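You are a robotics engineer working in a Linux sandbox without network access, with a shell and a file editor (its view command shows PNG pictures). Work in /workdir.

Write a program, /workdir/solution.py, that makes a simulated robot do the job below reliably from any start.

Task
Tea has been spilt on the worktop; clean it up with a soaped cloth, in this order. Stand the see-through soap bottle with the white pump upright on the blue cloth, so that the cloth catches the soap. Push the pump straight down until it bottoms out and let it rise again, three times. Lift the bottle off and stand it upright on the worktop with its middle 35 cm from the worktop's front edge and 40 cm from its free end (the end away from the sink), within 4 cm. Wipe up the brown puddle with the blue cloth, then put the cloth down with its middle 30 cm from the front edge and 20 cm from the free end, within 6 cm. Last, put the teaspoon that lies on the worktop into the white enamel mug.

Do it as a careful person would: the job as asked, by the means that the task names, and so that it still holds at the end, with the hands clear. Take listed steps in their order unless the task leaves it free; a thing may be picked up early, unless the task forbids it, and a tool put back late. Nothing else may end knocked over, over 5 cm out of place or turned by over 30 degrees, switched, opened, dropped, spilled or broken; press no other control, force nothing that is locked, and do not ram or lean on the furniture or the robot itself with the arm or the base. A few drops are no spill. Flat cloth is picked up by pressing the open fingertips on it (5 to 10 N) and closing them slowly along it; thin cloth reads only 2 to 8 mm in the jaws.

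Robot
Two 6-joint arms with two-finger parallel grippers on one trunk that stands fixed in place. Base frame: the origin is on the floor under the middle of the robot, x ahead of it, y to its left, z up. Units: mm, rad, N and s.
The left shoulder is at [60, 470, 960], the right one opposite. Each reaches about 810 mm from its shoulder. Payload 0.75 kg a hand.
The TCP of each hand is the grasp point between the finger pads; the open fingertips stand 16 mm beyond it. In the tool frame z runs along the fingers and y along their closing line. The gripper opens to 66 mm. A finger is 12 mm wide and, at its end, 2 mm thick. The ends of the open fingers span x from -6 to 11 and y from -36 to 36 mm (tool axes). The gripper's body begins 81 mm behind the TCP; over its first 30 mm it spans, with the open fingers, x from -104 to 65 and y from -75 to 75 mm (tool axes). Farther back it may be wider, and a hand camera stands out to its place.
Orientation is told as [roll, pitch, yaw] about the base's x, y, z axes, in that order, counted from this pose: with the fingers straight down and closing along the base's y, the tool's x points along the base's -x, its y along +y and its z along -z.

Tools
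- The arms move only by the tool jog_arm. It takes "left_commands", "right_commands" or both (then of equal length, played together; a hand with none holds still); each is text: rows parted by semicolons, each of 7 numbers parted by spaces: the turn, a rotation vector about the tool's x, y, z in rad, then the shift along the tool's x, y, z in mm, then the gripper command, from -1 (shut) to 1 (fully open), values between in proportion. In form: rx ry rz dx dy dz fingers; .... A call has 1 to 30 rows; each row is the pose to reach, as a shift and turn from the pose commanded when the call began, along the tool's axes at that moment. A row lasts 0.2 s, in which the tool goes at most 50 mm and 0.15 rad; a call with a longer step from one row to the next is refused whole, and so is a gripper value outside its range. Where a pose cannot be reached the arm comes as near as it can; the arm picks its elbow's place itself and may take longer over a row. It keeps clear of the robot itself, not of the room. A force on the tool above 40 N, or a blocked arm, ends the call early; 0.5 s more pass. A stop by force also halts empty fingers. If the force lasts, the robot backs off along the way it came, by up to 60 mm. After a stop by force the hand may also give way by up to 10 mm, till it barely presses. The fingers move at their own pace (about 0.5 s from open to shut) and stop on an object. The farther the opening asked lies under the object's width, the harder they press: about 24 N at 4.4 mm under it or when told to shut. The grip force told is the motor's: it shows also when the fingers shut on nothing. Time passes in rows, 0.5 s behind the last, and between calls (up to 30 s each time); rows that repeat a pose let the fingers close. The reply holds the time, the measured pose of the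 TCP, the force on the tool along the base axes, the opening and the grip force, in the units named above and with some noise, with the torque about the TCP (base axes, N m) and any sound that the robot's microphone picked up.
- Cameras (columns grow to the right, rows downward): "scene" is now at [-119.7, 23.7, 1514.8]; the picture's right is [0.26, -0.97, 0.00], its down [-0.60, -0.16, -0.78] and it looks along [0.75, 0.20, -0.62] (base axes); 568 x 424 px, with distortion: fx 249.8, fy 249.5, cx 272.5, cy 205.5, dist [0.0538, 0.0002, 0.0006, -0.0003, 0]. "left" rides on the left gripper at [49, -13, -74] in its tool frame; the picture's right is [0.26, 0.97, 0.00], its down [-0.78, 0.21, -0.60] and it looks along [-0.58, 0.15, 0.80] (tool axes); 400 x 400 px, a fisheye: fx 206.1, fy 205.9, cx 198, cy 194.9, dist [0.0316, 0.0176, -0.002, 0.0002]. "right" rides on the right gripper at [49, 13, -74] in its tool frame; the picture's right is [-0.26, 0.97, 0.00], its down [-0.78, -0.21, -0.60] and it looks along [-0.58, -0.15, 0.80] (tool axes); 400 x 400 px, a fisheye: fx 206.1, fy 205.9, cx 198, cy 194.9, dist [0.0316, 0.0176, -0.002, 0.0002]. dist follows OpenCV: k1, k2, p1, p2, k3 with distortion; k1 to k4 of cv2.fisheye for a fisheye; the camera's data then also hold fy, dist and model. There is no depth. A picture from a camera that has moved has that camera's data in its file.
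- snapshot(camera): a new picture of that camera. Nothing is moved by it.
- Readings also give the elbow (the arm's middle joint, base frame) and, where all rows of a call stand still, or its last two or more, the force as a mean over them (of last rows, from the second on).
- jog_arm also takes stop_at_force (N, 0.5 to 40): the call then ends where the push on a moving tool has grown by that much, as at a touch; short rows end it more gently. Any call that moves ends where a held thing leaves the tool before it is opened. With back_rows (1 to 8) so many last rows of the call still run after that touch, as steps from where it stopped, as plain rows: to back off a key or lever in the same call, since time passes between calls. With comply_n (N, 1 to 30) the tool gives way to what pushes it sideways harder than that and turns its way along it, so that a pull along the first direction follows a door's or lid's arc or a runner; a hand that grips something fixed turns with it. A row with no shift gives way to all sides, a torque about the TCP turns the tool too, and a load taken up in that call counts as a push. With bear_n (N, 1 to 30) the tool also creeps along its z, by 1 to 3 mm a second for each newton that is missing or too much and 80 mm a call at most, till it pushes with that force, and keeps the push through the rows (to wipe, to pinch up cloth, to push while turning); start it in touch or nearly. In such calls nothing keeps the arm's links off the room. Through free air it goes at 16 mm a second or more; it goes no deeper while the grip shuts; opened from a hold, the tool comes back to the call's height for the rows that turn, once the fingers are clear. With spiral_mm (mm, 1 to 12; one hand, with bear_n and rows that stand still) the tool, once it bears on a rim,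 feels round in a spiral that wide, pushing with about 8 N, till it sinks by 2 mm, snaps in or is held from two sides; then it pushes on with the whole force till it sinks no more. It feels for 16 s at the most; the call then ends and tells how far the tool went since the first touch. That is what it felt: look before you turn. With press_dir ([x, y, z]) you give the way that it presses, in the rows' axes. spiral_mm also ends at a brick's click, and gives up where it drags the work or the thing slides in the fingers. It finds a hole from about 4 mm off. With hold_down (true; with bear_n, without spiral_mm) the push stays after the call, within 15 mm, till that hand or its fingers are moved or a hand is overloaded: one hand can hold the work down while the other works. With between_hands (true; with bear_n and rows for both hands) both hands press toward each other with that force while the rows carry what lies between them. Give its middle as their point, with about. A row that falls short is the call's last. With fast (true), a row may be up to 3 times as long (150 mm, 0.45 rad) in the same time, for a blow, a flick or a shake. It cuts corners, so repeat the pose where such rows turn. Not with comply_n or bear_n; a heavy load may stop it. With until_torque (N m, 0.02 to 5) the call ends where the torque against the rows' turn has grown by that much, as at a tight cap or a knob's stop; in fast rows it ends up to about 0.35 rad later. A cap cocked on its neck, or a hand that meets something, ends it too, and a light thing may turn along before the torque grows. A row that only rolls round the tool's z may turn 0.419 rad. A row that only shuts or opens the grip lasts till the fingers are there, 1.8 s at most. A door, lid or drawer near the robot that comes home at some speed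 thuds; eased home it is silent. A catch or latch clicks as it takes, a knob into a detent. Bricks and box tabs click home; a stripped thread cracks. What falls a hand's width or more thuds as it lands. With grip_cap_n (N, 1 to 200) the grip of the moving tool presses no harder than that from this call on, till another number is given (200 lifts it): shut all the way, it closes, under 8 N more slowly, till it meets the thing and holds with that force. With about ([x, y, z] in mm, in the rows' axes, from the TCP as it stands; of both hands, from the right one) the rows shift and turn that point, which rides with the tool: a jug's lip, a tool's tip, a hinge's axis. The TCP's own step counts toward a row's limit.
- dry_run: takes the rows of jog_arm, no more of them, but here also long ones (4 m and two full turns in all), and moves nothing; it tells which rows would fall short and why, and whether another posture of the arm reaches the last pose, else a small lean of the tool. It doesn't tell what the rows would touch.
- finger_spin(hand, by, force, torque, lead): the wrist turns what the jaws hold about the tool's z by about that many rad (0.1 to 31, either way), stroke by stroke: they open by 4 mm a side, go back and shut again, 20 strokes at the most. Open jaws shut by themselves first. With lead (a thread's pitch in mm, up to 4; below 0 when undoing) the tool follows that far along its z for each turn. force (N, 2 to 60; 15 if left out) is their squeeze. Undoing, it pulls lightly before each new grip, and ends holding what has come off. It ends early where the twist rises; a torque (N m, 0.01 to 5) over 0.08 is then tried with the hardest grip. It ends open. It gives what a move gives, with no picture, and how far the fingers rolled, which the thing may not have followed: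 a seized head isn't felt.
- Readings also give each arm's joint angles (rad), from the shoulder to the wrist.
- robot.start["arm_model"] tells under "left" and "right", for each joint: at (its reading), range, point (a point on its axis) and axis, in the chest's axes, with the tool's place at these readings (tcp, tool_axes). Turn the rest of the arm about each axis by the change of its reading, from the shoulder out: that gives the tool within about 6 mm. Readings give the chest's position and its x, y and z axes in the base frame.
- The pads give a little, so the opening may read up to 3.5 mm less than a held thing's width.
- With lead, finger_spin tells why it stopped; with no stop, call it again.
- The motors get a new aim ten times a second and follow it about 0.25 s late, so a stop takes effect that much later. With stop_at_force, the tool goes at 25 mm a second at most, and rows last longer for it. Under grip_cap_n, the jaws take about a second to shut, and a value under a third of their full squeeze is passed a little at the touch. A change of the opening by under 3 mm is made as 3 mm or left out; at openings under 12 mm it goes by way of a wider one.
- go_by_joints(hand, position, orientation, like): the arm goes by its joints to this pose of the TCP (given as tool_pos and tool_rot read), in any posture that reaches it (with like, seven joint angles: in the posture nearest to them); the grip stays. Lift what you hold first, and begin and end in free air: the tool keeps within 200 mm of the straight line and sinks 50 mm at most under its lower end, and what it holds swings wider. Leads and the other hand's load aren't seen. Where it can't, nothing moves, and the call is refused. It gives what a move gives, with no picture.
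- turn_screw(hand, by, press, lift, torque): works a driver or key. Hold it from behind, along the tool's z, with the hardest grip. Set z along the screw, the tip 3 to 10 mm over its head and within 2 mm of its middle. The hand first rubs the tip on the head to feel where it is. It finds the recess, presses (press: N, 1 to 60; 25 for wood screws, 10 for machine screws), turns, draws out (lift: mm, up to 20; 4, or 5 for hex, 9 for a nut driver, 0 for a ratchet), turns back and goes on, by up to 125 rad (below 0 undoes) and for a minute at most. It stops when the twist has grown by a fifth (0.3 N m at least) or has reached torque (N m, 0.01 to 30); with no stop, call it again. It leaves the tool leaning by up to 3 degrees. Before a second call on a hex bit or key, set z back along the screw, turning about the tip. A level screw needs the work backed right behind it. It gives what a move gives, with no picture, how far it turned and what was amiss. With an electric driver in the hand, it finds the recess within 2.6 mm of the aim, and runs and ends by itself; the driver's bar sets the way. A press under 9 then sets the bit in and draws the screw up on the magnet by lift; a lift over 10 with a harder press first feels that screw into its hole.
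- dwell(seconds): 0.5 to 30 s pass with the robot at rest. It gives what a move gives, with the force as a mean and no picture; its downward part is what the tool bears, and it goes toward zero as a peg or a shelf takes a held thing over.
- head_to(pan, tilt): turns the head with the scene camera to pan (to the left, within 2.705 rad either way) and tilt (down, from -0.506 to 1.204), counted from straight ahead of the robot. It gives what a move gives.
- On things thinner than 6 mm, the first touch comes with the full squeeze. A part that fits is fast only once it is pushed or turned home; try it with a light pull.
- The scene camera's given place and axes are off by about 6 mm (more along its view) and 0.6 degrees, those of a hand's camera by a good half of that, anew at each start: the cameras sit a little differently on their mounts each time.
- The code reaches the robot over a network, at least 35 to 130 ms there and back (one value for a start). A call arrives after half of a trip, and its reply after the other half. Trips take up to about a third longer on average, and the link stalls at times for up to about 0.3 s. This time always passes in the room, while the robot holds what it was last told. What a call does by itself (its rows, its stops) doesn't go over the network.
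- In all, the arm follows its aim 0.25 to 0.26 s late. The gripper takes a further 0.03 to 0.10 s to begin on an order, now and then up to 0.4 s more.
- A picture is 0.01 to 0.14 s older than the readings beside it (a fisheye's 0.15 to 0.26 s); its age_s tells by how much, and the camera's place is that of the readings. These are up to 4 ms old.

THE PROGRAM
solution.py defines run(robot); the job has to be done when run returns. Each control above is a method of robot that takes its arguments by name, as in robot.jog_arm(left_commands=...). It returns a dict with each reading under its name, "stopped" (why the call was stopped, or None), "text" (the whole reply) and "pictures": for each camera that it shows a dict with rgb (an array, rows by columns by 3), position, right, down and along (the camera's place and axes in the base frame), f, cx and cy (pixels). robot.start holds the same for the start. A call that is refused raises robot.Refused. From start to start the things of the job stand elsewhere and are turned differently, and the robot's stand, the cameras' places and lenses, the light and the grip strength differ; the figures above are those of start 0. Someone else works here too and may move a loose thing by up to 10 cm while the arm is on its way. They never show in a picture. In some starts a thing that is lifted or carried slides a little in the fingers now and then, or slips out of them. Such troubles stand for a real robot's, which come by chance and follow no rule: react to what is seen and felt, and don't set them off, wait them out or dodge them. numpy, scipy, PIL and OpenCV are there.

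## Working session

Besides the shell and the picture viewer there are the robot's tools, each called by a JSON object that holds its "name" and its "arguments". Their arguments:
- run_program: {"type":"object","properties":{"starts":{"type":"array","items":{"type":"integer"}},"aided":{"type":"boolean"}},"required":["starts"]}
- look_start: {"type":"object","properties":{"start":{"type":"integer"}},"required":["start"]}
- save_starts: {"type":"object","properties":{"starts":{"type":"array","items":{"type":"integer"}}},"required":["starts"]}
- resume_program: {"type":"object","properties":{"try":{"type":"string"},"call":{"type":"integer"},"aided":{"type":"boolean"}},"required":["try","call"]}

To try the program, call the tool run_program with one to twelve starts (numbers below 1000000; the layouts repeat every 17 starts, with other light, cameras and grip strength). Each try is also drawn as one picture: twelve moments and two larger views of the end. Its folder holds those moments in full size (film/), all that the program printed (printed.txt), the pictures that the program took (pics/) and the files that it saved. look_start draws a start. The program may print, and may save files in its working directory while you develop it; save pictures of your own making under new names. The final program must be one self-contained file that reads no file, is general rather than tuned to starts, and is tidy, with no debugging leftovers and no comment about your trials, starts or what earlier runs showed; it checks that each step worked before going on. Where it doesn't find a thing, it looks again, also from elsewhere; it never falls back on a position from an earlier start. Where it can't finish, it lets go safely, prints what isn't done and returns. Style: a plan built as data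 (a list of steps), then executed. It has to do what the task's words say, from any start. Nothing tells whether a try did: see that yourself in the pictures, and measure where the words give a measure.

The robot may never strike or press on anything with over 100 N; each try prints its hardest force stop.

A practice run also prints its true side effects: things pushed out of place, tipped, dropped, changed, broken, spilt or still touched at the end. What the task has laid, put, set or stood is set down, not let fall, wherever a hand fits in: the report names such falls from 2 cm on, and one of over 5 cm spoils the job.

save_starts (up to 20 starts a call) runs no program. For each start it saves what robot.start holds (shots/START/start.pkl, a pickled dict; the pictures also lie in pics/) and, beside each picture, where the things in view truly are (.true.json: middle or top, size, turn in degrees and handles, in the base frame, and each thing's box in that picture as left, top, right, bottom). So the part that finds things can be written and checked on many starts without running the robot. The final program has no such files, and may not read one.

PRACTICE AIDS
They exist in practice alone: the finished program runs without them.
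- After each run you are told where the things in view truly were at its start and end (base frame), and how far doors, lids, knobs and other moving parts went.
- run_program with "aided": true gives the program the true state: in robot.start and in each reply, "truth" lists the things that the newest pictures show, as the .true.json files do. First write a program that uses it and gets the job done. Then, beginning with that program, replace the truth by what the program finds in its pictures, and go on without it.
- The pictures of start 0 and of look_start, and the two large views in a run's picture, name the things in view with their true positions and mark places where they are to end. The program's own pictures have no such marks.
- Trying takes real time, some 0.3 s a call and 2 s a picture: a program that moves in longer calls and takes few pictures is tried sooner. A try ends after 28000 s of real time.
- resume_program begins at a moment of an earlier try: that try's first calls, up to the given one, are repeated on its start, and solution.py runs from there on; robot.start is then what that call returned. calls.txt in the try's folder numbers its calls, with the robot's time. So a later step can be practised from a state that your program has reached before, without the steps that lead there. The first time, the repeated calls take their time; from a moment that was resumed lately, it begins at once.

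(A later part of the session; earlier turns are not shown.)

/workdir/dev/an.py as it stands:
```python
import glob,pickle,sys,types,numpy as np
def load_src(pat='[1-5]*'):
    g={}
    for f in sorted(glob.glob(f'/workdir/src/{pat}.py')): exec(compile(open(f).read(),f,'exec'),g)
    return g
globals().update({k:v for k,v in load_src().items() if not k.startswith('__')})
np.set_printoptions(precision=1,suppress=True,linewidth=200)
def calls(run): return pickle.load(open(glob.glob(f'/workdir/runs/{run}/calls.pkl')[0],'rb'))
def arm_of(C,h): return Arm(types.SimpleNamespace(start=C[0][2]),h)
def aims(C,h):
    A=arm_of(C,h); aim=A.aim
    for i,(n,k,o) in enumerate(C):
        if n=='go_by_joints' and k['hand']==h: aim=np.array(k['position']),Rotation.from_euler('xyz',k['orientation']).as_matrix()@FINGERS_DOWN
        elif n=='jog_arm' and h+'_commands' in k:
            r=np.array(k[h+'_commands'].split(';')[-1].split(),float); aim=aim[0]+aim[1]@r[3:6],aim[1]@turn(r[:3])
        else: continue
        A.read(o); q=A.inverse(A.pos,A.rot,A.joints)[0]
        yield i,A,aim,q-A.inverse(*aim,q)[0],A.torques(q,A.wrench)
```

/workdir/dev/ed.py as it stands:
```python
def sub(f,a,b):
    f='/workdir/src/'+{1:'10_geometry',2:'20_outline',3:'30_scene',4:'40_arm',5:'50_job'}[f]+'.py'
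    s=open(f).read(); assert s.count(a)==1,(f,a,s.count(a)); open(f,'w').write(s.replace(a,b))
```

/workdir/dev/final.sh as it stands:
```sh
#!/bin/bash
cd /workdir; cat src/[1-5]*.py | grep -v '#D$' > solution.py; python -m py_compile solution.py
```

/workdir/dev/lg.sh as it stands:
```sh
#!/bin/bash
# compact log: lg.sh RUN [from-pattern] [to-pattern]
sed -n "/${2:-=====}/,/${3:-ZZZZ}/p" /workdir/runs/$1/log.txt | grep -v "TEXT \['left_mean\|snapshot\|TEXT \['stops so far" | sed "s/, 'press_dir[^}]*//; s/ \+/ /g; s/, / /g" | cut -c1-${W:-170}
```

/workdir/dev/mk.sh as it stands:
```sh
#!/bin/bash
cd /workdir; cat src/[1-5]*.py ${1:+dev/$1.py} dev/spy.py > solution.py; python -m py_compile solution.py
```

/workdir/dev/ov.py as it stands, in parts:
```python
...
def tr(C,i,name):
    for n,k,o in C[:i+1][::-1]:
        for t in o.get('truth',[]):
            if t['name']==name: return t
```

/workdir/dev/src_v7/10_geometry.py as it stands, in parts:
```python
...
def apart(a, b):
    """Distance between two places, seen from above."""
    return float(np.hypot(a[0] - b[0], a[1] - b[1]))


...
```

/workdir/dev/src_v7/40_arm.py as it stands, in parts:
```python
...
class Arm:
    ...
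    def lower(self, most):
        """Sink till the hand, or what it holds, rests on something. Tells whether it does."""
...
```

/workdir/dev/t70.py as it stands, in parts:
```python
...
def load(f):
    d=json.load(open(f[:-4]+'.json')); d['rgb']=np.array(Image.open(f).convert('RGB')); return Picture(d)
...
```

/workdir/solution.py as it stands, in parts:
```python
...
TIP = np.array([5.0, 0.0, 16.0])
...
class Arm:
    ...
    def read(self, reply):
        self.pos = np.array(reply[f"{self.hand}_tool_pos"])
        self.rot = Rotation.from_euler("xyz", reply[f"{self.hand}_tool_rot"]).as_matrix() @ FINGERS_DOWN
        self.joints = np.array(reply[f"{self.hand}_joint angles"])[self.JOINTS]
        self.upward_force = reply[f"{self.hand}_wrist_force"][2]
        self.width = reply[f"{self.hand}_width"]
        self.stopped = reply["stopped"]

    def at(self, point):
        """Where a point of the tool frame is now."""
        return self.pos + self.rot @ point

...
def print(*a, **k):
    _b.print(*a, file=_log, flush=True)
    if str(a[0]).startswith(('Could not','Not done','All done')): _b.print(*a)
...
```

```bash
cd /workdir/dev; cp final_v4.py ../solution.py; ./lg.sh 036_start247 "put the spoon" "still at" | grep -v "^mug score\|^bottle score" | cut -c1-130; python - <<'E'
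from ov import *
C=calls('036_start247'); A=arm_of(C,'right')
for i,(n,k,o) in enumerate(C):
    if 'right_commands' in k and i>135:
        A.read(o); s=tr(C,i,'teaspoon'); m=tr(C,i,'enamel mug')
        print(i,A.at(TIP),'lean',round(np.degrees(np.arccos(-A.rot[2,2]))),{a:b for a,b in s.items() if a in('centre','tilt','turn','yaw')},m['centre'])
print(s)
E
```

```text
===== put the spoon into the mug
spoon score 0.61 [324.04 -90.84 917. ] 270
leans [ 0.3 -0. ] 118
 #136 t265.4 R jog26 [318.4 -85.9 1044.7] F [-9.9 -17.2 -6.5] w 65.9 
 miss [ 1.2 -1.38 2.94]
camera [ 2.01 -1.48 1.45] 0.59
spoon score 0.84 [329.04 -82.84 917. ] 270
 #138 t268.6 R jog10 [328.9 -63.2 958.9] F [1.5 3.2 6.4] w 65.9 
 miss [-0.01 1.69 -2.86]
spoon score 0.79 [328.04 -83.84 917. ] 270
 #140 t270.4 R jog4 [328.8 -65.1 938.5] F [12.9 20.4 1.9] w 25.9 
 miss [ 0.89 0.79 -0.26]
 #141 t271.4 R jog2 [327.3 -66.1 933.0] F [14.1 23.8 2.3] w 25.9 
 #142 t272.3 R jog2 [326.6 -65.4 931.6] F [12.3 20.7 2.0] w 25.9 
 #143 t273.3 R jog2 [327.0 -64.9 930.2] F [11.9 21.4 2.6] w 25.9 
 #144 t274.3 R jog2 [327.1 -64.8 927.8] F [11.2 18.4 3.1] w 25.9 
 #145 t275.2 R jog2 [326.7 -65.3 926.3] F [11.8 21.2 5.1] w 25.9 
 #146 t276.2 R jog2 [326.6 -65.3 926.3] F [11.8 19.0 7.3] w 25.9 
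 #147 t278.1 R jog6 [325.5 -67.1 926.8] F [-4.2 -7.6 -0.1] w 6.3 
 #149 t280.8 R jog10 [316.3 -82.0 1037.2] F [-6.4 -13.1 -9.5] w 6.3 
 miss [-1.26 -0.91 0.4 ]
 #150 t284.9 R jog18 [443.3 -226.5 1103.2] F [14.4 7.8 4.9] w 6.3 
 miss [ 0.87 -1.91 -0.72]
handle 1.08 ref 0.84
rim score 1.14 [ 563.63 -163.34 1006. ]
choice 20 [56 56] 53 tip [-77.76 0. 34.96] w 6.3
 #152 t290.2 R jog12 [573.3 -148.1 1105.8] F [-7.0 -3.4 0.9] w 6.3 
 miss [0.23 3.44 1.89]
handle 0.94 ref 0.84
 #155 t293.5 R jog12 [565.6 -163.1 1011.5] F [2.2 1.9 7.0] w 6.3 
 miss [ 0.02 -2.19 2.59]
 #156 t294.5 R jog2 [566.1 -163.4 1011.2] F [5.4 1.8 10.2] w 6.3 
 #157 t295.5 R jog2 [565.7 -163.5 1009.1] F [6.9 3.5 8.2] w 6.3 
 #158 t296.4 R jog2 [565.7 -163.6 1004.0] F [2.0 0.9 7.2] w 6.3 
 #159 t297.8 R jog3 [565.9 -164.6 998.4] F [2.1 0.8 5.9] w 20.4 
 #160 t299.8 R jog7 [549.9 -183.7 1053.1] F [0.8 1.7 -9.3] w 20.4 
 miss [-0.39 0.08 -2.28]
 #161 t301.9 R jog8 [443.2 -232.5 1101.1] F [13.3 6.5 3.5] w 65.9 
 miss [-1.03 0.06 -2.82]
rim score 1.01 [ 551.63 -177.34 1010. ]
MUG line 0.58
 #163 t306.2 R jog6 [406.3 -278.6 1171.4] F [1.9 0.9 -8.4] w 65.9 
 miss [-1.06 -0.53 1.47]
 #164 t311.8 R jog25 [302.9 -468.4 1162.1] F [4.9 1.4 -3.7] w 65.9 
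 miss [1.9 1. 3.5]
===== see that the bottle is still at its place
136 [ 318.5  -85.9 1027.9] lean 17 {'centre': [333.0, -97.0, 917.0], 'yaw': -87.0, 'tilt': 0} [552.0, -159.0, 950.0]
138 [328.9 -63.  942.1] lean 17 {'centre': [333.0, -97.0, 917.0], 'yaw': -87.0, 'tilt': 0} [552.0, -159.0, 950.0]
140 [328.9 -65.1 921.7] lean 17 {'centre': [333.0, -97.0, 917.0], 'yaw': -87.0, 'tilt': 0} [552.0, -159.0, 950.0]
141 [327.3 -66.2 916.2] lean 18 {'centre': [333.0, -97.0, 917.0], 'yaw': -87.0, 'tilt': 0} [552.0, -159.0, 950.0]
142 [326.7 -65.5 914.8] lean 18 {'centre': [333.0, -97.0, 917.0], 'yaw': -87.0, 'tilt': 0} [552.0, -159.0, 950.0]
143 [327.1 -65.  913.4] lean 18 {'centre': [333.0, -97.0, 917.0], 'yaw': -87.0, 'tilt': 0} [552.0, -159.0, 950.0]
144 [327.2 -64.8 911. ] lean 17 {'centre': [333.0, -97.0, 917.0], 'yaw': -87.0, 'tilt': 0} [552.0, -159.0, 950.0]
145 [326.9 -65.3 909.5] lean 17 {'centre': [333.0, -97.0, 917.0], 'yaw': -87.0, 'tilt': 0} [552.0, -159.0, 950.0]
146 [326.8 -65.2 909.5] lean 17 {'centre': [333.0, -97.0, 917.0], 'yaw': -87.0, 'tilt': 0} [552.0, -159.0, 950.0]
147 [325.7 -67.1 910. ] lean 17 {'centre': [331.0, -99.0, 918.0], 'yaw': -88.0, 'tilt': 0} [552.0, -159.0, 950.0]
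149 [ 316.4  -82.1 1020.4] lean 18 {'centre': [321.0, -113.0, 1028.0], 'yaw': -88.0, 'tilt': 1} [552.0, -159.0, 950.0]
150 [ 451.9 -215.3 1094.2] lean 40 {'centre': [442.0, -231.0, 1070.0], 'yaw': -124.0, 'tilt': 58} [552.0, -159.0, 950.0]
152 [ 583.3 -135.5 1101. ] lean 56 {'centre': [577.0, -144.0, 1072.0], 'yaw': -122.0, 'tilt': 73} [552.0, -159.0, 950.0]
155 [ 575.7 -150.6 1006.7] lean 56 {'centre': [568.0, -156.0, 980.0], 'yaw': -124.0, 'tilt': 73} [552.0, -159.0, 950.0]
156 [ 576.3 -150.9 1006.5] lean 56 {'centre': [568.0, -156.0, 980.0], 'yaw': -125.0, 'tilt': 73} [552.0, -159.0, 950.0]
157 [ 575.8 -151.  1004.4] lean 56 {'centre': [567.0, -157.0, 979.0], 'yaw': -124.0, 'tilt': 70} [549.0, -163.0, 950.0]
158 [ 575.8 -151.1  999.2] lean 56 {'centre': [565.0, -160.0, 975.0], 'yaw': -124.0, 'tilt': 63} [543.0, -172.0, 950.0]
159 [ 576.  -152.2  993.5] lean 56 {'centre': [570.0, -155.0, 969.0], 'yaw': -127.0, 'tilt': 54} [543.0, -172.0, 950.0]
160 [ 560.  -171.3 1047.9] lean 55 {'centre': [570.0, -155.0, 969.0], 'yaw': -127.0, 'tilt': 54} [543.0, -172.0, 950.0]
161 [ 452.  -221.4 1092.1] lean 40 {'centre': [570.0, -155.0, 969.0], 'yaw': -127.0, 'tilt': 54} [543.0, -172.0, 950.0]
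163 [ 415.1 -267.5 1162.4] lean 40 {'centre': [570.0, -155.0, 969.0], 'yaw': -127.0, 'tilt': 54} [543.0, -172.0, 950.0]
164 [ 297.9 -468.4 1146.1] lean 0 {'centre': [570.0, -155.0, 969.0], 'yaw': -127.0, 'tilt': 54} [543.0, -172.0, 950.0]
{'name': 'teaspoon', 'centre': [570.0, -155.0, 969.0], 'size': [140.0, 29.0, 14.0], 'yaw': -127.0, 'tilt': 54, 'foot_top_z': [908.0, 1030.0], 'handles': [[577.0, -146.0, 985.0]]}
```

```bash
cd /workdir/dev; cat > t75.py <<'E'
from ov import *
import re,os
for d in sorted(glob.glob('/workdir/runs/0[23]*')):
    if not os.path.exists(d+'/calls.pkl'): continue
    L=open(d+'/log.txt').read()
    if 'choice' not in L: continue
    C=pickle.load(open(d+'/calls.pkl','rb'))
    if not C[0][2].get('truth'): continue
    A=arm_of(C,'right')
    for m in re.finditer(r'rim score \S+ \[(.*?)\]\nchoice (\S+) \[(.*?)\].*?tip \[(.*?)\] w (\S+)\n\s+#(\d+)',L):
        rz=float(m[1].split()[2]); i0=int(m[6]); tip=np.array(m[4].split(),float); out=[]
        ids=[i for i in range(i0+1,min(i0+14,len(C))) if 'right_commands' in C[i][1]]
        m0=np.array(tr(C,i0,'enamel mug')['centre'])
        for i in ids:
            A.read(C[i][2]); s=tr(C,i,'teaspoon')
            low=s['centre'][2]-70*np.sin(np.radians(s['tilt']))-910
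            out.append(f"{A.at(tip)[2]-910:.0f}/{low:.0f}/{s['tilt']}")
            if A.width>15: break
        print(d[14:],'rim',rz-990,m[3],'tip',tip[[0,2]].round(),' '.join(out),'mug',round(apart(m0,tr(C,i,'enamel mug')['centre'])))
E
python t75.py
```

```text
020_start18 rim 0.0 56, 56 tip [-80.  36.] 14/13/73 11/10/73 9/8/73 8/2/54 mug 1
020_start21 rim -4.0 56, 56 tip [-80.  35.] 12/4/74 11/3/74 11/3/73 11/3/73 11/2/56 mug 1
020_start25 rim 28.0 56, 56 tip [-80.  36.] 11/13/68 11/12/68 7/9/69 5/7/68 4/2/50 mug 1
020_start26 rim 8.0 56, 56 tip [-80.  35.] 17/3/68 16/3/66 13/3/62 9/3/58 8/3/55 mug 20
020_start28 rim 12.0 67, 56 tip [-82.  36.] 14/17/71 14/17/71 14/16/72 10/12/72 7/10/71 6/3/54 mug 0
020_start29 rim 4.0 56, 56 tip [-78.  35.] 14/4/74 13/3/74 13/3/73 12/3/72 6/2/54 mug 0
020_start31 rim -20.0 56, 56 tip [-78.  36.] 14/9/78 10/4/79 9/3/79 6/3/51 mug 0
020_start32 rim 12.0 56, 56 tip [-78.  36.] 17/28/72 14/25/72 10/22/72 9/1/53 mug 0
020_start46 rim 0.0 56, 56 tip [-79.  36.] 15/3/73 14/3/73 14/3/73 13/3/72 6/3/53 mug 0
020_start48 rim -4.0 56, 56 tip [-79.  36.] 13/5/96 10/1/96 10/1/96 7/4/48 mug 3
021_start34 rim -4.0 60, 56 tip [-79.  35.] 16/3/76 15/3/76 15/3/75 10/4/67 10/3/55 mug 14
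021_start37 rim 0.0 56, 56 tip [-79.  36.] 15/18/75 13/16/75 9/11/75 9/2/54 mug 0
021_start41 rim 8.0 56, 56 tip [-78.  35.] 12/7/75 10/5/75 7/3/75 7/2/75 7/2/54 mug 0
021_start42 rim 24.0 56, 56 tip [-79.  36.] 14/15/67 12/13/67 10/11/67 7/8/67 6/2/53 mug 1
021_start44 rim 4.0 56, 56 tip [-82.  36.] 15/15/75 12/13/75 9/10/75 8/2/52 mug 0
021_start49 rim 8.0 56, 56 tip [-79.  35.] 15/26/74 12/23/74 10/20/75 9/3/55 mug 1
021_start59 rim 24.0 56, 56 tip [-77.  35.] 12/13/67 10/11/67 6/8/67 6/-3/59 mug 5
021_start65 rim -20.0 56, 56 tip [-80.  34.] 14/11/78 10/6/78 8/4/77 8/2/52 mug 0
027_start218 rim -20.0 56, 56 tip [-78.  36.] 11/12/79 8/9/79 6/7/79 3/4/78 2/2/51 mug 0
027_start219 rim 4.0 56, 56 tip [-80.  35.] 16/34/74 13/31/74 11/29/74 7/26/74 7/2/57 mug 0
027_start31 rim -4.0 56, 56 tip [-78.  36.] 13/4/75 12/3/75 12/3/75 6/2/53 mug 0
027_start32 rim 8.0 56, 56 tip [-78.  36.] 17/27/72 14/24/72 11/22/72 9/2/54 mug 0
028_start13 rim 4.0 56, 56 tip [-79.  36.] 15/14/75 12/11/75 9/8/75 9/3/58 mug 1
028_start21 rim -4.0 56, 56 tip [-78.  35.] 16/12/73 14/9/73 10/5/73 10/3/53 mug 0
028_start218 rim -20.0 56, 56 tip [-77.  34.] 13/15/77 10/12/77 7/9/77 7/1/53 mug 0
028_start41 rim 8.0 56, 56 tip [-77.  35.] 13/8/75 10/5/75 8/3/75 7/3/75 7/2/53 mug 0
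028_start48 rim -20.0 56, 56 tip [-79.  36.] 12/11/78 8/7/77 6/5/78 5/3/50 mug 0
028_start7 rim 8.0 56, 56 tip [-79.  35.] 13/8/75 10/6/75 8/3/75 7/4/51 mug 0
030_start224 rim 0.0 56, 56 tip [-79.  36.] 19/24/76 17/21/76 15/20/76 11/16/76 11/3/52 mug 0
030_start226 rim 16.0 56, 56 tip [-80.  35.] 14/13/72 11/10/72 8/7/72 8/2/54 mug 0
030_start233 rim 28.0 56, 56 tip [-75.  35.] 14/8/74 12/5/74 10/3/74 9/3/73 5/3/49 mug 0
030_start234 rim 32.0 56, 56 tip [-81.  22.] 14/13/67 11/11/67 8/8/67 8/3/55 mug 0
036_start247 rim 16.0 56, 56 tip [-78.  35.] 17/3/73 17/3/73 15/3/70 10/3/63 5/2/54 mug 16
```

```bash
cd /workdir/dev; python - <<'E'
from ed import sub
sub(4,'''    def lower(self, most):
        """Sink till the hand, or what it holds, rests on something. Tells whether it does."""
        floor, slack = self.pos[2] - most, 2        # friction may swallow the first steps
''','''    def lower(self, most, slack=2):
        """Sink till the hand, or what it holds, rests on something. Tells whether it does.

        Friction may swallow as many first steps as slack says.
        """
        floor = self.pos[2] - most
''')
sub(5,'''        arm.lower(5)
''','''        arm.lower(5, slack=0)       # pressed on the bottom, the spoon would swing and shove the mug
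''')
E
./mk.sh
```

```text
(no output)
```

{"name": "run_program", "arguments": {"starts": [247,26,34,219], "aided": true}}

```text
start 247: the program ran to its end; ended at 324 s after 175 calls; force stops 0; side effects: none; picture: runs/037_start247/film.png
truly, at the start (base frame, mm): soap pump bottle middle [450.0, 20.0, 991.0], turned 90.0 degrees; microfibre cloth middle [446.0, 241.0, 913.0], its own corners [[589.0, 115.0, 913.0], [575.0, 374.0, 913.0], [312.0, 363.0, 913.0], [327.0, 104.0, 914.0]], 100% lying open; soap pump middle [441.0, 20.0, 1104.0], slid to -0.0 (shut 0.0, open 13.0); left sink unit worktop top [588.0, 93.0, 910.0], turned -90.0 degrees; teaspoon middle [333.0, -97.0, 917.0], turned -87.0 degrees; enamel mug middle [552.0, -159.0, 950.0], turned 178.0 degrees
truly, at the end (base frame, mm): soap pump bottle middle [623.0, 73.0, 991.0], turned 131.0 degrees; microfibre cloth middle [578.0, 272.0, 922.0], its own corners [[579.0, 128.0, 913.0], [579.0, 379.0, 913.0], [485.0, 353.0, 913.0], [475.0, 278.0, 918.0]], 43% lying open; soap pump middle [616.0, 67.0, 1104.0], slid to -0.0 (shut 0.0, open 13.0); left sink unit worktop top [588.0, 93.0, 910.0], turned -90.0 degrees; teaspoon middle [576.0, -141.0, 970.0], turned -124.0 degrees; enamel mug middle [552.0, -159.0, 950.0], turned 178.0 degrees
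truly, parts that move: soap pump slides from 0 (shut) to 13 (open) mm: -0 at the start, -0 to 13 on the way, -0 at the end; glass cleaner trigger turns from 0 (shut) to 20 (open) degrees: -0 at the start, -0 to -0 on the way, -0 at the end; sink unit cupboard door turns from 0 (shut) to 94 (open) degrees: 0 at the start, 0 to 0 on the way, 0 at the end
Could not put the spoon into the mug: the fingers did not close on the spoon's handle
All done.

start 26: the program ran to its end; ended at 294 s after 161 calls; force stops 0; side effects: none; picture: runs/037_start26/film.png
truly, at the start (base frame, mm): soap pump bottle middle [450.0, 20.0, 991.0], turned 90.0 degrees; microfibre cloth middle [446.0, 241.0, 913.0], its own corners [[589.0, 115.0, 913.0], [575.0, 374.0, 913.0], [312.0, 363.0, 913.0], [327.0, 104.0, 914.0]], 100% lying open; soap pump middle [441.0, 20.0, 1104.0], slid to -0.0 (shut 0.0, open 13.0); left sink unit worktop top [588.0, 93.0, 910.0], turned -90.0 degrees; teaspoon middle [333.0, -97.0, 917.0], turned -87.0 degrees; enamel mug middle [552.0, -159.0, 950.0], turned 178.0 degrees
truly, at the end (base frame, mm): soap pump bottle middle [623.0, 64.0, 991.0], turned 126.0 degrees; microfibre cloth middle [567.0, 252.0, 924.0], its own corners [[611.0, 136.0, 923.0], [585.0, 358.0, 913.0], [474.0, 345.0, 913.0], [494.0, 154.0, 915.0]], 40% lying open; soap pump middle [616.0, 59.0, 1104.0], slid to -0.0 (shut 0.0, open 13.0); left sink unit worktop top [588.0, 93.0, 910.0], turned -90.0 degrees; teaspoon middle [571.0, -157.0, 972.0], turned -125.0 degrees; enamel mug middle [541.0, -175.0, 950.0], turned 173.0 degrees
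truly, parts that move: soap pump slides from 0 (shut) to 13 (open) mm: -0 at the start, -0 to 13 on the way, -0 at the end; glass cleaner trigger turns from 0 (shut) to 20 (open) degrees: -0 at the start, -0 to -0 on the way, -0 at the end; sink unit cupboard door turns from 0 (shut) to 94 (open) degrees: 0 at the start, 0 to 0 on the way, 0 at the end
All done.

start 34: the program ran to its end; ended at 302 s after 160 calls; force stops 0; side effects: none; picture: runs/037_start34/film.png
truly, at the start (base frame, mm): soap pump bottle middle [450.0, 20.0, 991.0], turned 90.0 degrees; microfibre cloth middle [446.0, 241.0, 913.0], its own corners [[589.0, 115.0, 913.0], [575.0, 374.0, 913.0], [312.0, 363.0, 913.0], [327.0, 104.0, 914.0]], 100% lying open; soap pump middle [441.0, 20.0, 1104.0], slid to -0.0 (shut 0.0, open 13.0); left sink unit worktop top [588.0, 93.0, 910.0], turned -90.0 degrees; teaspoon middle [398.0, -171.0, 917.0], turned 123.0 degrees; enamel mug middle [631.0, -70.0, 950.0], turned 7.0 degrees
truly, at the end (base frame, mm): soap pump bottle middle [630.0, 64.0, 991.0], turned 130.0 degrees; microfibre cloth middle [586.0, 248.0, 923.0], its own corners [[668.0, 146.0, 919.0], [531.0, 346.0, 922.0], [468.0, 323.0, 913.0], [538.0, 148.0, 914.0]], 42% lying open; soap pump middle [623.0, 58.0, 1104.0], slid to -0.0 (shut 0.0, open 13.0); left sink unit worktop top [588.0, 93.0, 910.0], turned -90.0 degrees; teaspoon middle [628.0, -55.0, 969.0], turned -127.0 degrees; enamel mug middle [631.0, -70.0, 950.0], turned 7.0 degrees
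truly, parts that move: soap pump slides from 0 (shut) to 13 (open) mm: -0 at the start, -0 to 13 on the way, -0 at the end; glass cleaner trigger turns from 0 (shut) to 20 (open) degrees: -0 at the start, -0 to -0 on the way, -0 at the end; sink unit cupboard door turns from 0 (shut) to 94 (open) degrees: 0 at the start, 0 to 0 on the way, 0 at the end
All done.

start 219: the program ran to its end; ended at 293 s after 162 calls; force stops 0; side effects: none; picture: runs/037_start219/film.png
truly, at the start (base frame, mm): soap pump bottle middle [450.0, -30.0, 991.0], turned 90.0 degrees; microfibre cloth middle [446.0, 191.0, 913.0], its own corners [[589.0, 65.0, 913.0], [575.0, 324.0, 913.0], [312.0, 313.0, 913.0], [327.0, 54.0, 914.0]], 100% lying open; soap pump middle [441.0, -30.0, 1104.0], slid to -0.0 (shut 0.0, open 13.0); left sink unit worktop top [588.0, 43.0, 910.0], turned -90.0 degrees; teaspoon middle [387.0, -112.0, 917.0], turned -11.0 degrees; enamel mug middle [552.0, -223.0, 950.0], turned -162.0 degrees
truly, at the end (base frame, mm): soap pump bottle middle [628.0, 15.0, 991.0], turned 121.0 degrees; microfibre cloth middle [586.0, 217.0, 924.0], its own corners [[589.0, 86.0, 913.0], [602.0, 293.0, 912.0], [556.0, 365.0, 913.0], [509.0, 117.0, 917.0]], 40% lying open; soap pump middle [620.0, 10.0, 1104.0], slid to -0.0 (shut 0.0, open 13.0); left sink unit worktop top [588.0, 43.0, 910.0], turned -90.0 degrees; teaspoon middle [579.0, -211.0, 966.0], turned -131.0 degrees; enamel mug middle [552.0, -223.0, 950.0], turned -162.0 degrees
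truly, parts that move: soap pump slides from 0 (shut) to 13 (open) mm: -0 at the start, -0 to 13 on the way, -0 at the end; glass cleaner trigger turns from 0 (shut) to 20 (open) degrees: -0 at the start, -0 to -0 on the way, -0 at the end; sink unit cupboard door turns from 0 (shut) to 94 (open) degrees: 0 at the start, 0 to 0 on the way, 0 at the end; tap spout turns from 0 (shut) to 60 (open) degrees: 0 at the start, 0 to 0 on the way, 0 at the end
All done.
```

```bash
cd /workdir/dev; cp final_v4.py ../solution.py; python t75.py | grep ^037; ./lg.sh 037_start26 "put the spoon" "still at" | grep -v "^mug score\|^bottle score\|miss" | cut -c1-130 | head -32; python - <<'E'
from ov import *
C=calls('037_start26'); A=arm_of(C,'right')
for i,(n,k,o) in enumerate(C):
    if 'right_commands' in k and 140<i<158:
        A.read(o); s=tr(C,i,'teaspoon'); m=tr(C,i,'enamel mug')
        print(i,A.at(TIP),'lean',round(np.degrees(np.arccos(-A.rot[2,2]))),*[b for a,b in s.items() if a in('centre','tilt','yaw')],m['centre'])
E
```

```text
037_start219 rim 4.0 56, 56 tip [-80.  36.] 16/28/72 13/25/71 10/22/72 8/1/52 mug 0
037_start247 rim 20.0 56, 56 tip [-79.  36.] 16/3/75 16/3/75 12/3/54 mug 0
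037_start26 rim 8.0 56, 56 tip [-79.  35.] 19/4/69 15/3/64 12/3/62 9/3/57 mug 19
037_start34 rim -4.0 60, 56 tip [-80.  36.] 15/3/76 15/3/76 15/2/54 mug 0
===== put the spoon into the mug
spoon score 0.62 [342.8 -88.72 917. ] 273
leans [ 0.3 -0. ] 118
 #133 t248.3 R jog25 [330.3 -89.9 1043.6] F [-13.0 -23.8 -10.7] w 66.1 
camera [ 1.17 -1.27 -1.63] 0.45
spoon score 0.8 [331.8 -84.72 917. ] 272
 #135 t251.6 R jog10 [330.3 -66.1 959.2] F [4.4 4.2 6.2] w 66.1 
spoon score 0.74 [330.8 -78.72 917. ] 270
 #137 t253.4 R jog4 [330.2 -60.9 938.7] F [-0.9 -3.5 3.3] w 26.0 
 #138 t254.3 R jog2 [330.6 -60.2 937.2] F [2.5 2.2 6.2] w 26.0 
 #139 t255.3 R jog2 [330.7 -60.2 933.6] F [3.9 3.8 5.4] w 26.0 
 #140 t256.2 R jog2 [330.6 -60.1 930.9] F [2.1 3.2 4.9] w 26.0 
 #141 t257.2 R jog2 [330.5 -60.3 926.5] F [3.7 4.5 7.1] w 26.0 
 #142 t258.2 R jog2 [330.6 -60.2 926.3] F [6.9 11.8 12.8] w 25.8 
 #143 t259.9 R jog6 [332.9 -60.7 926.1] F [10.4 14.1 9.6] w 6.7 
 #145 t262.5 R jog10 [320.5 -81.0 1033.0] F [0.9 -0.2 -8.4] w 6.7 
 #146 t266.3 R jog16 [463.2 -224.5 1108.2] F [14.4 7.1 6.1] w 6.7 
handle 1.05 ref 0.6
rim score 1.13 [ 566.63 -162.22 998. ]
choice 20 [56 56] 55 tip [-79.16 0. 34.94] w 6.7
 #148 t272.1 R jog12 [576.2 -148.3 1105.5] F [-15.7 -7.4 -4.3] w 6.7 
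handle 1.04 ref 0.6
 #151 t275.6 R jog12 [570.8 -161.2 1013.9] F [2.6 0.2 5.6] w 6.7 
 #152 t276.6 R jog2 [570.5 -161.6 1009.7] F [1.8 1.5 7.6] w 6.7 
 #153 t277.6 R jog2 [570.7 -161.4 1007.3] F [2.4 1.7 8.0] w 6.7 
 #154 t278.9 R jog3 [570.5 -161.8 1004.0] F [1.2 1.1 5.4] w 19.9 
 #155 t280.9 R jog7 [554.5 -181.0 1057.0] F [1.2 1.8 -8.0] w 19.9 
 #156 t283.1 R jog8 [445.8 -230.9 1102.5] F [13.8 5.5 3.5] w 66.1 
rim score 1.04 [ 553.63 -179.22 998. ]
MUG line 0.63
 #158 t287.4 R jog6 [408.7 -275.9 1173.7] F [0.4 2.3 -6.7] w 66.1 
 #159 t293.3 R jog26 [304.0 -470.1 1158.3] F [2.7 1.7 -4.4] w 66.1 
141 [330.5 -60.3 909.7] lean 17 [333.0, -97.0, 917.0] -87.0 0 [552.0, -159.0, 950.0]
142 [330.6 -60.2 909.5] lean 17 [333.0, -97.0, 917.0] -87.0 0 [552.0, -159.0, 950.0]
143 [333.1 -60.6 909.3] lean 17 [338.0, -97.0, 917.0] -89.0 1 [552.0, -159.0, 950.0]
145 [ 320.7  -81.1 1016.2] lean 18 [325.0, -117.0, 1024.0] -89.0 1 [552.0, -159.0, 950.0]
146 [ 472.1 -213.4 1099.3] lean 41 [461.0, -231.0, 1071.0] -126.0 58 [552.0, -159.0, 950.0]
148 [ 586.2 -135.8 1100.6] lean 56 [579.0, -145.0, 1067.0] -122.0 73 [552.0, -159.0, 950.0]
151 [ 581.  -148.8 1009.1] lean 56 [571.0, -157.0, 979.0] -124.0 69 [548.0, -165.0, 950.0]
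152 [ 580.7 -149.2 1004.8] lean 56 [569.0, -159.0, 976.0] -124.0 64 [543.0, -172.0, 950.0]
153 [ 580.9 -149.  1002.4] lean 56 [569.0, -160.0, 975.0] -125.0 62 [541.0, -175.0, 950.0]
154 [ 580.7 -149.4  999. ] lean 55 [571.0, -157.0, 972.0] -125.0 57 [541.0, -175.0, 950.0]
155 [ 564.5 -168.6 1051.8] lean 55 [571.0, -157.0, 972.0] -125.0 57 [541.0, -175.0, 950.0]
156 [ 454.7 -219.9 1093.5] lean 40 [571.0, -157.0, 972.0] -125.0 57 [541.0, -175.0, 950.0]
```

```bash
cd /workdir; dev/final.sh; awk 'length>120{print FILENAME": "FNR}' solution.py; grep -c "print(" solution.py; grep -n "#D\|truth\|open(" solution.py; cp solution.py dev/final_v5.py; rm -rf dev/src_v7; cp -r src dev/src_v7; python -c "print([(s,s%17) for s in [259,260,261,262,263,1307,4812,60233,181904,433017,777002,905566]])"
```

```text
3
[(259, 4), (260, 5), (261, 6), (262, 7), (263, 8), (1307, 15), (4812, 1), (60233, 2), (181904, 4), (433017, 10), (777002, 0), (905566, 10)]
```

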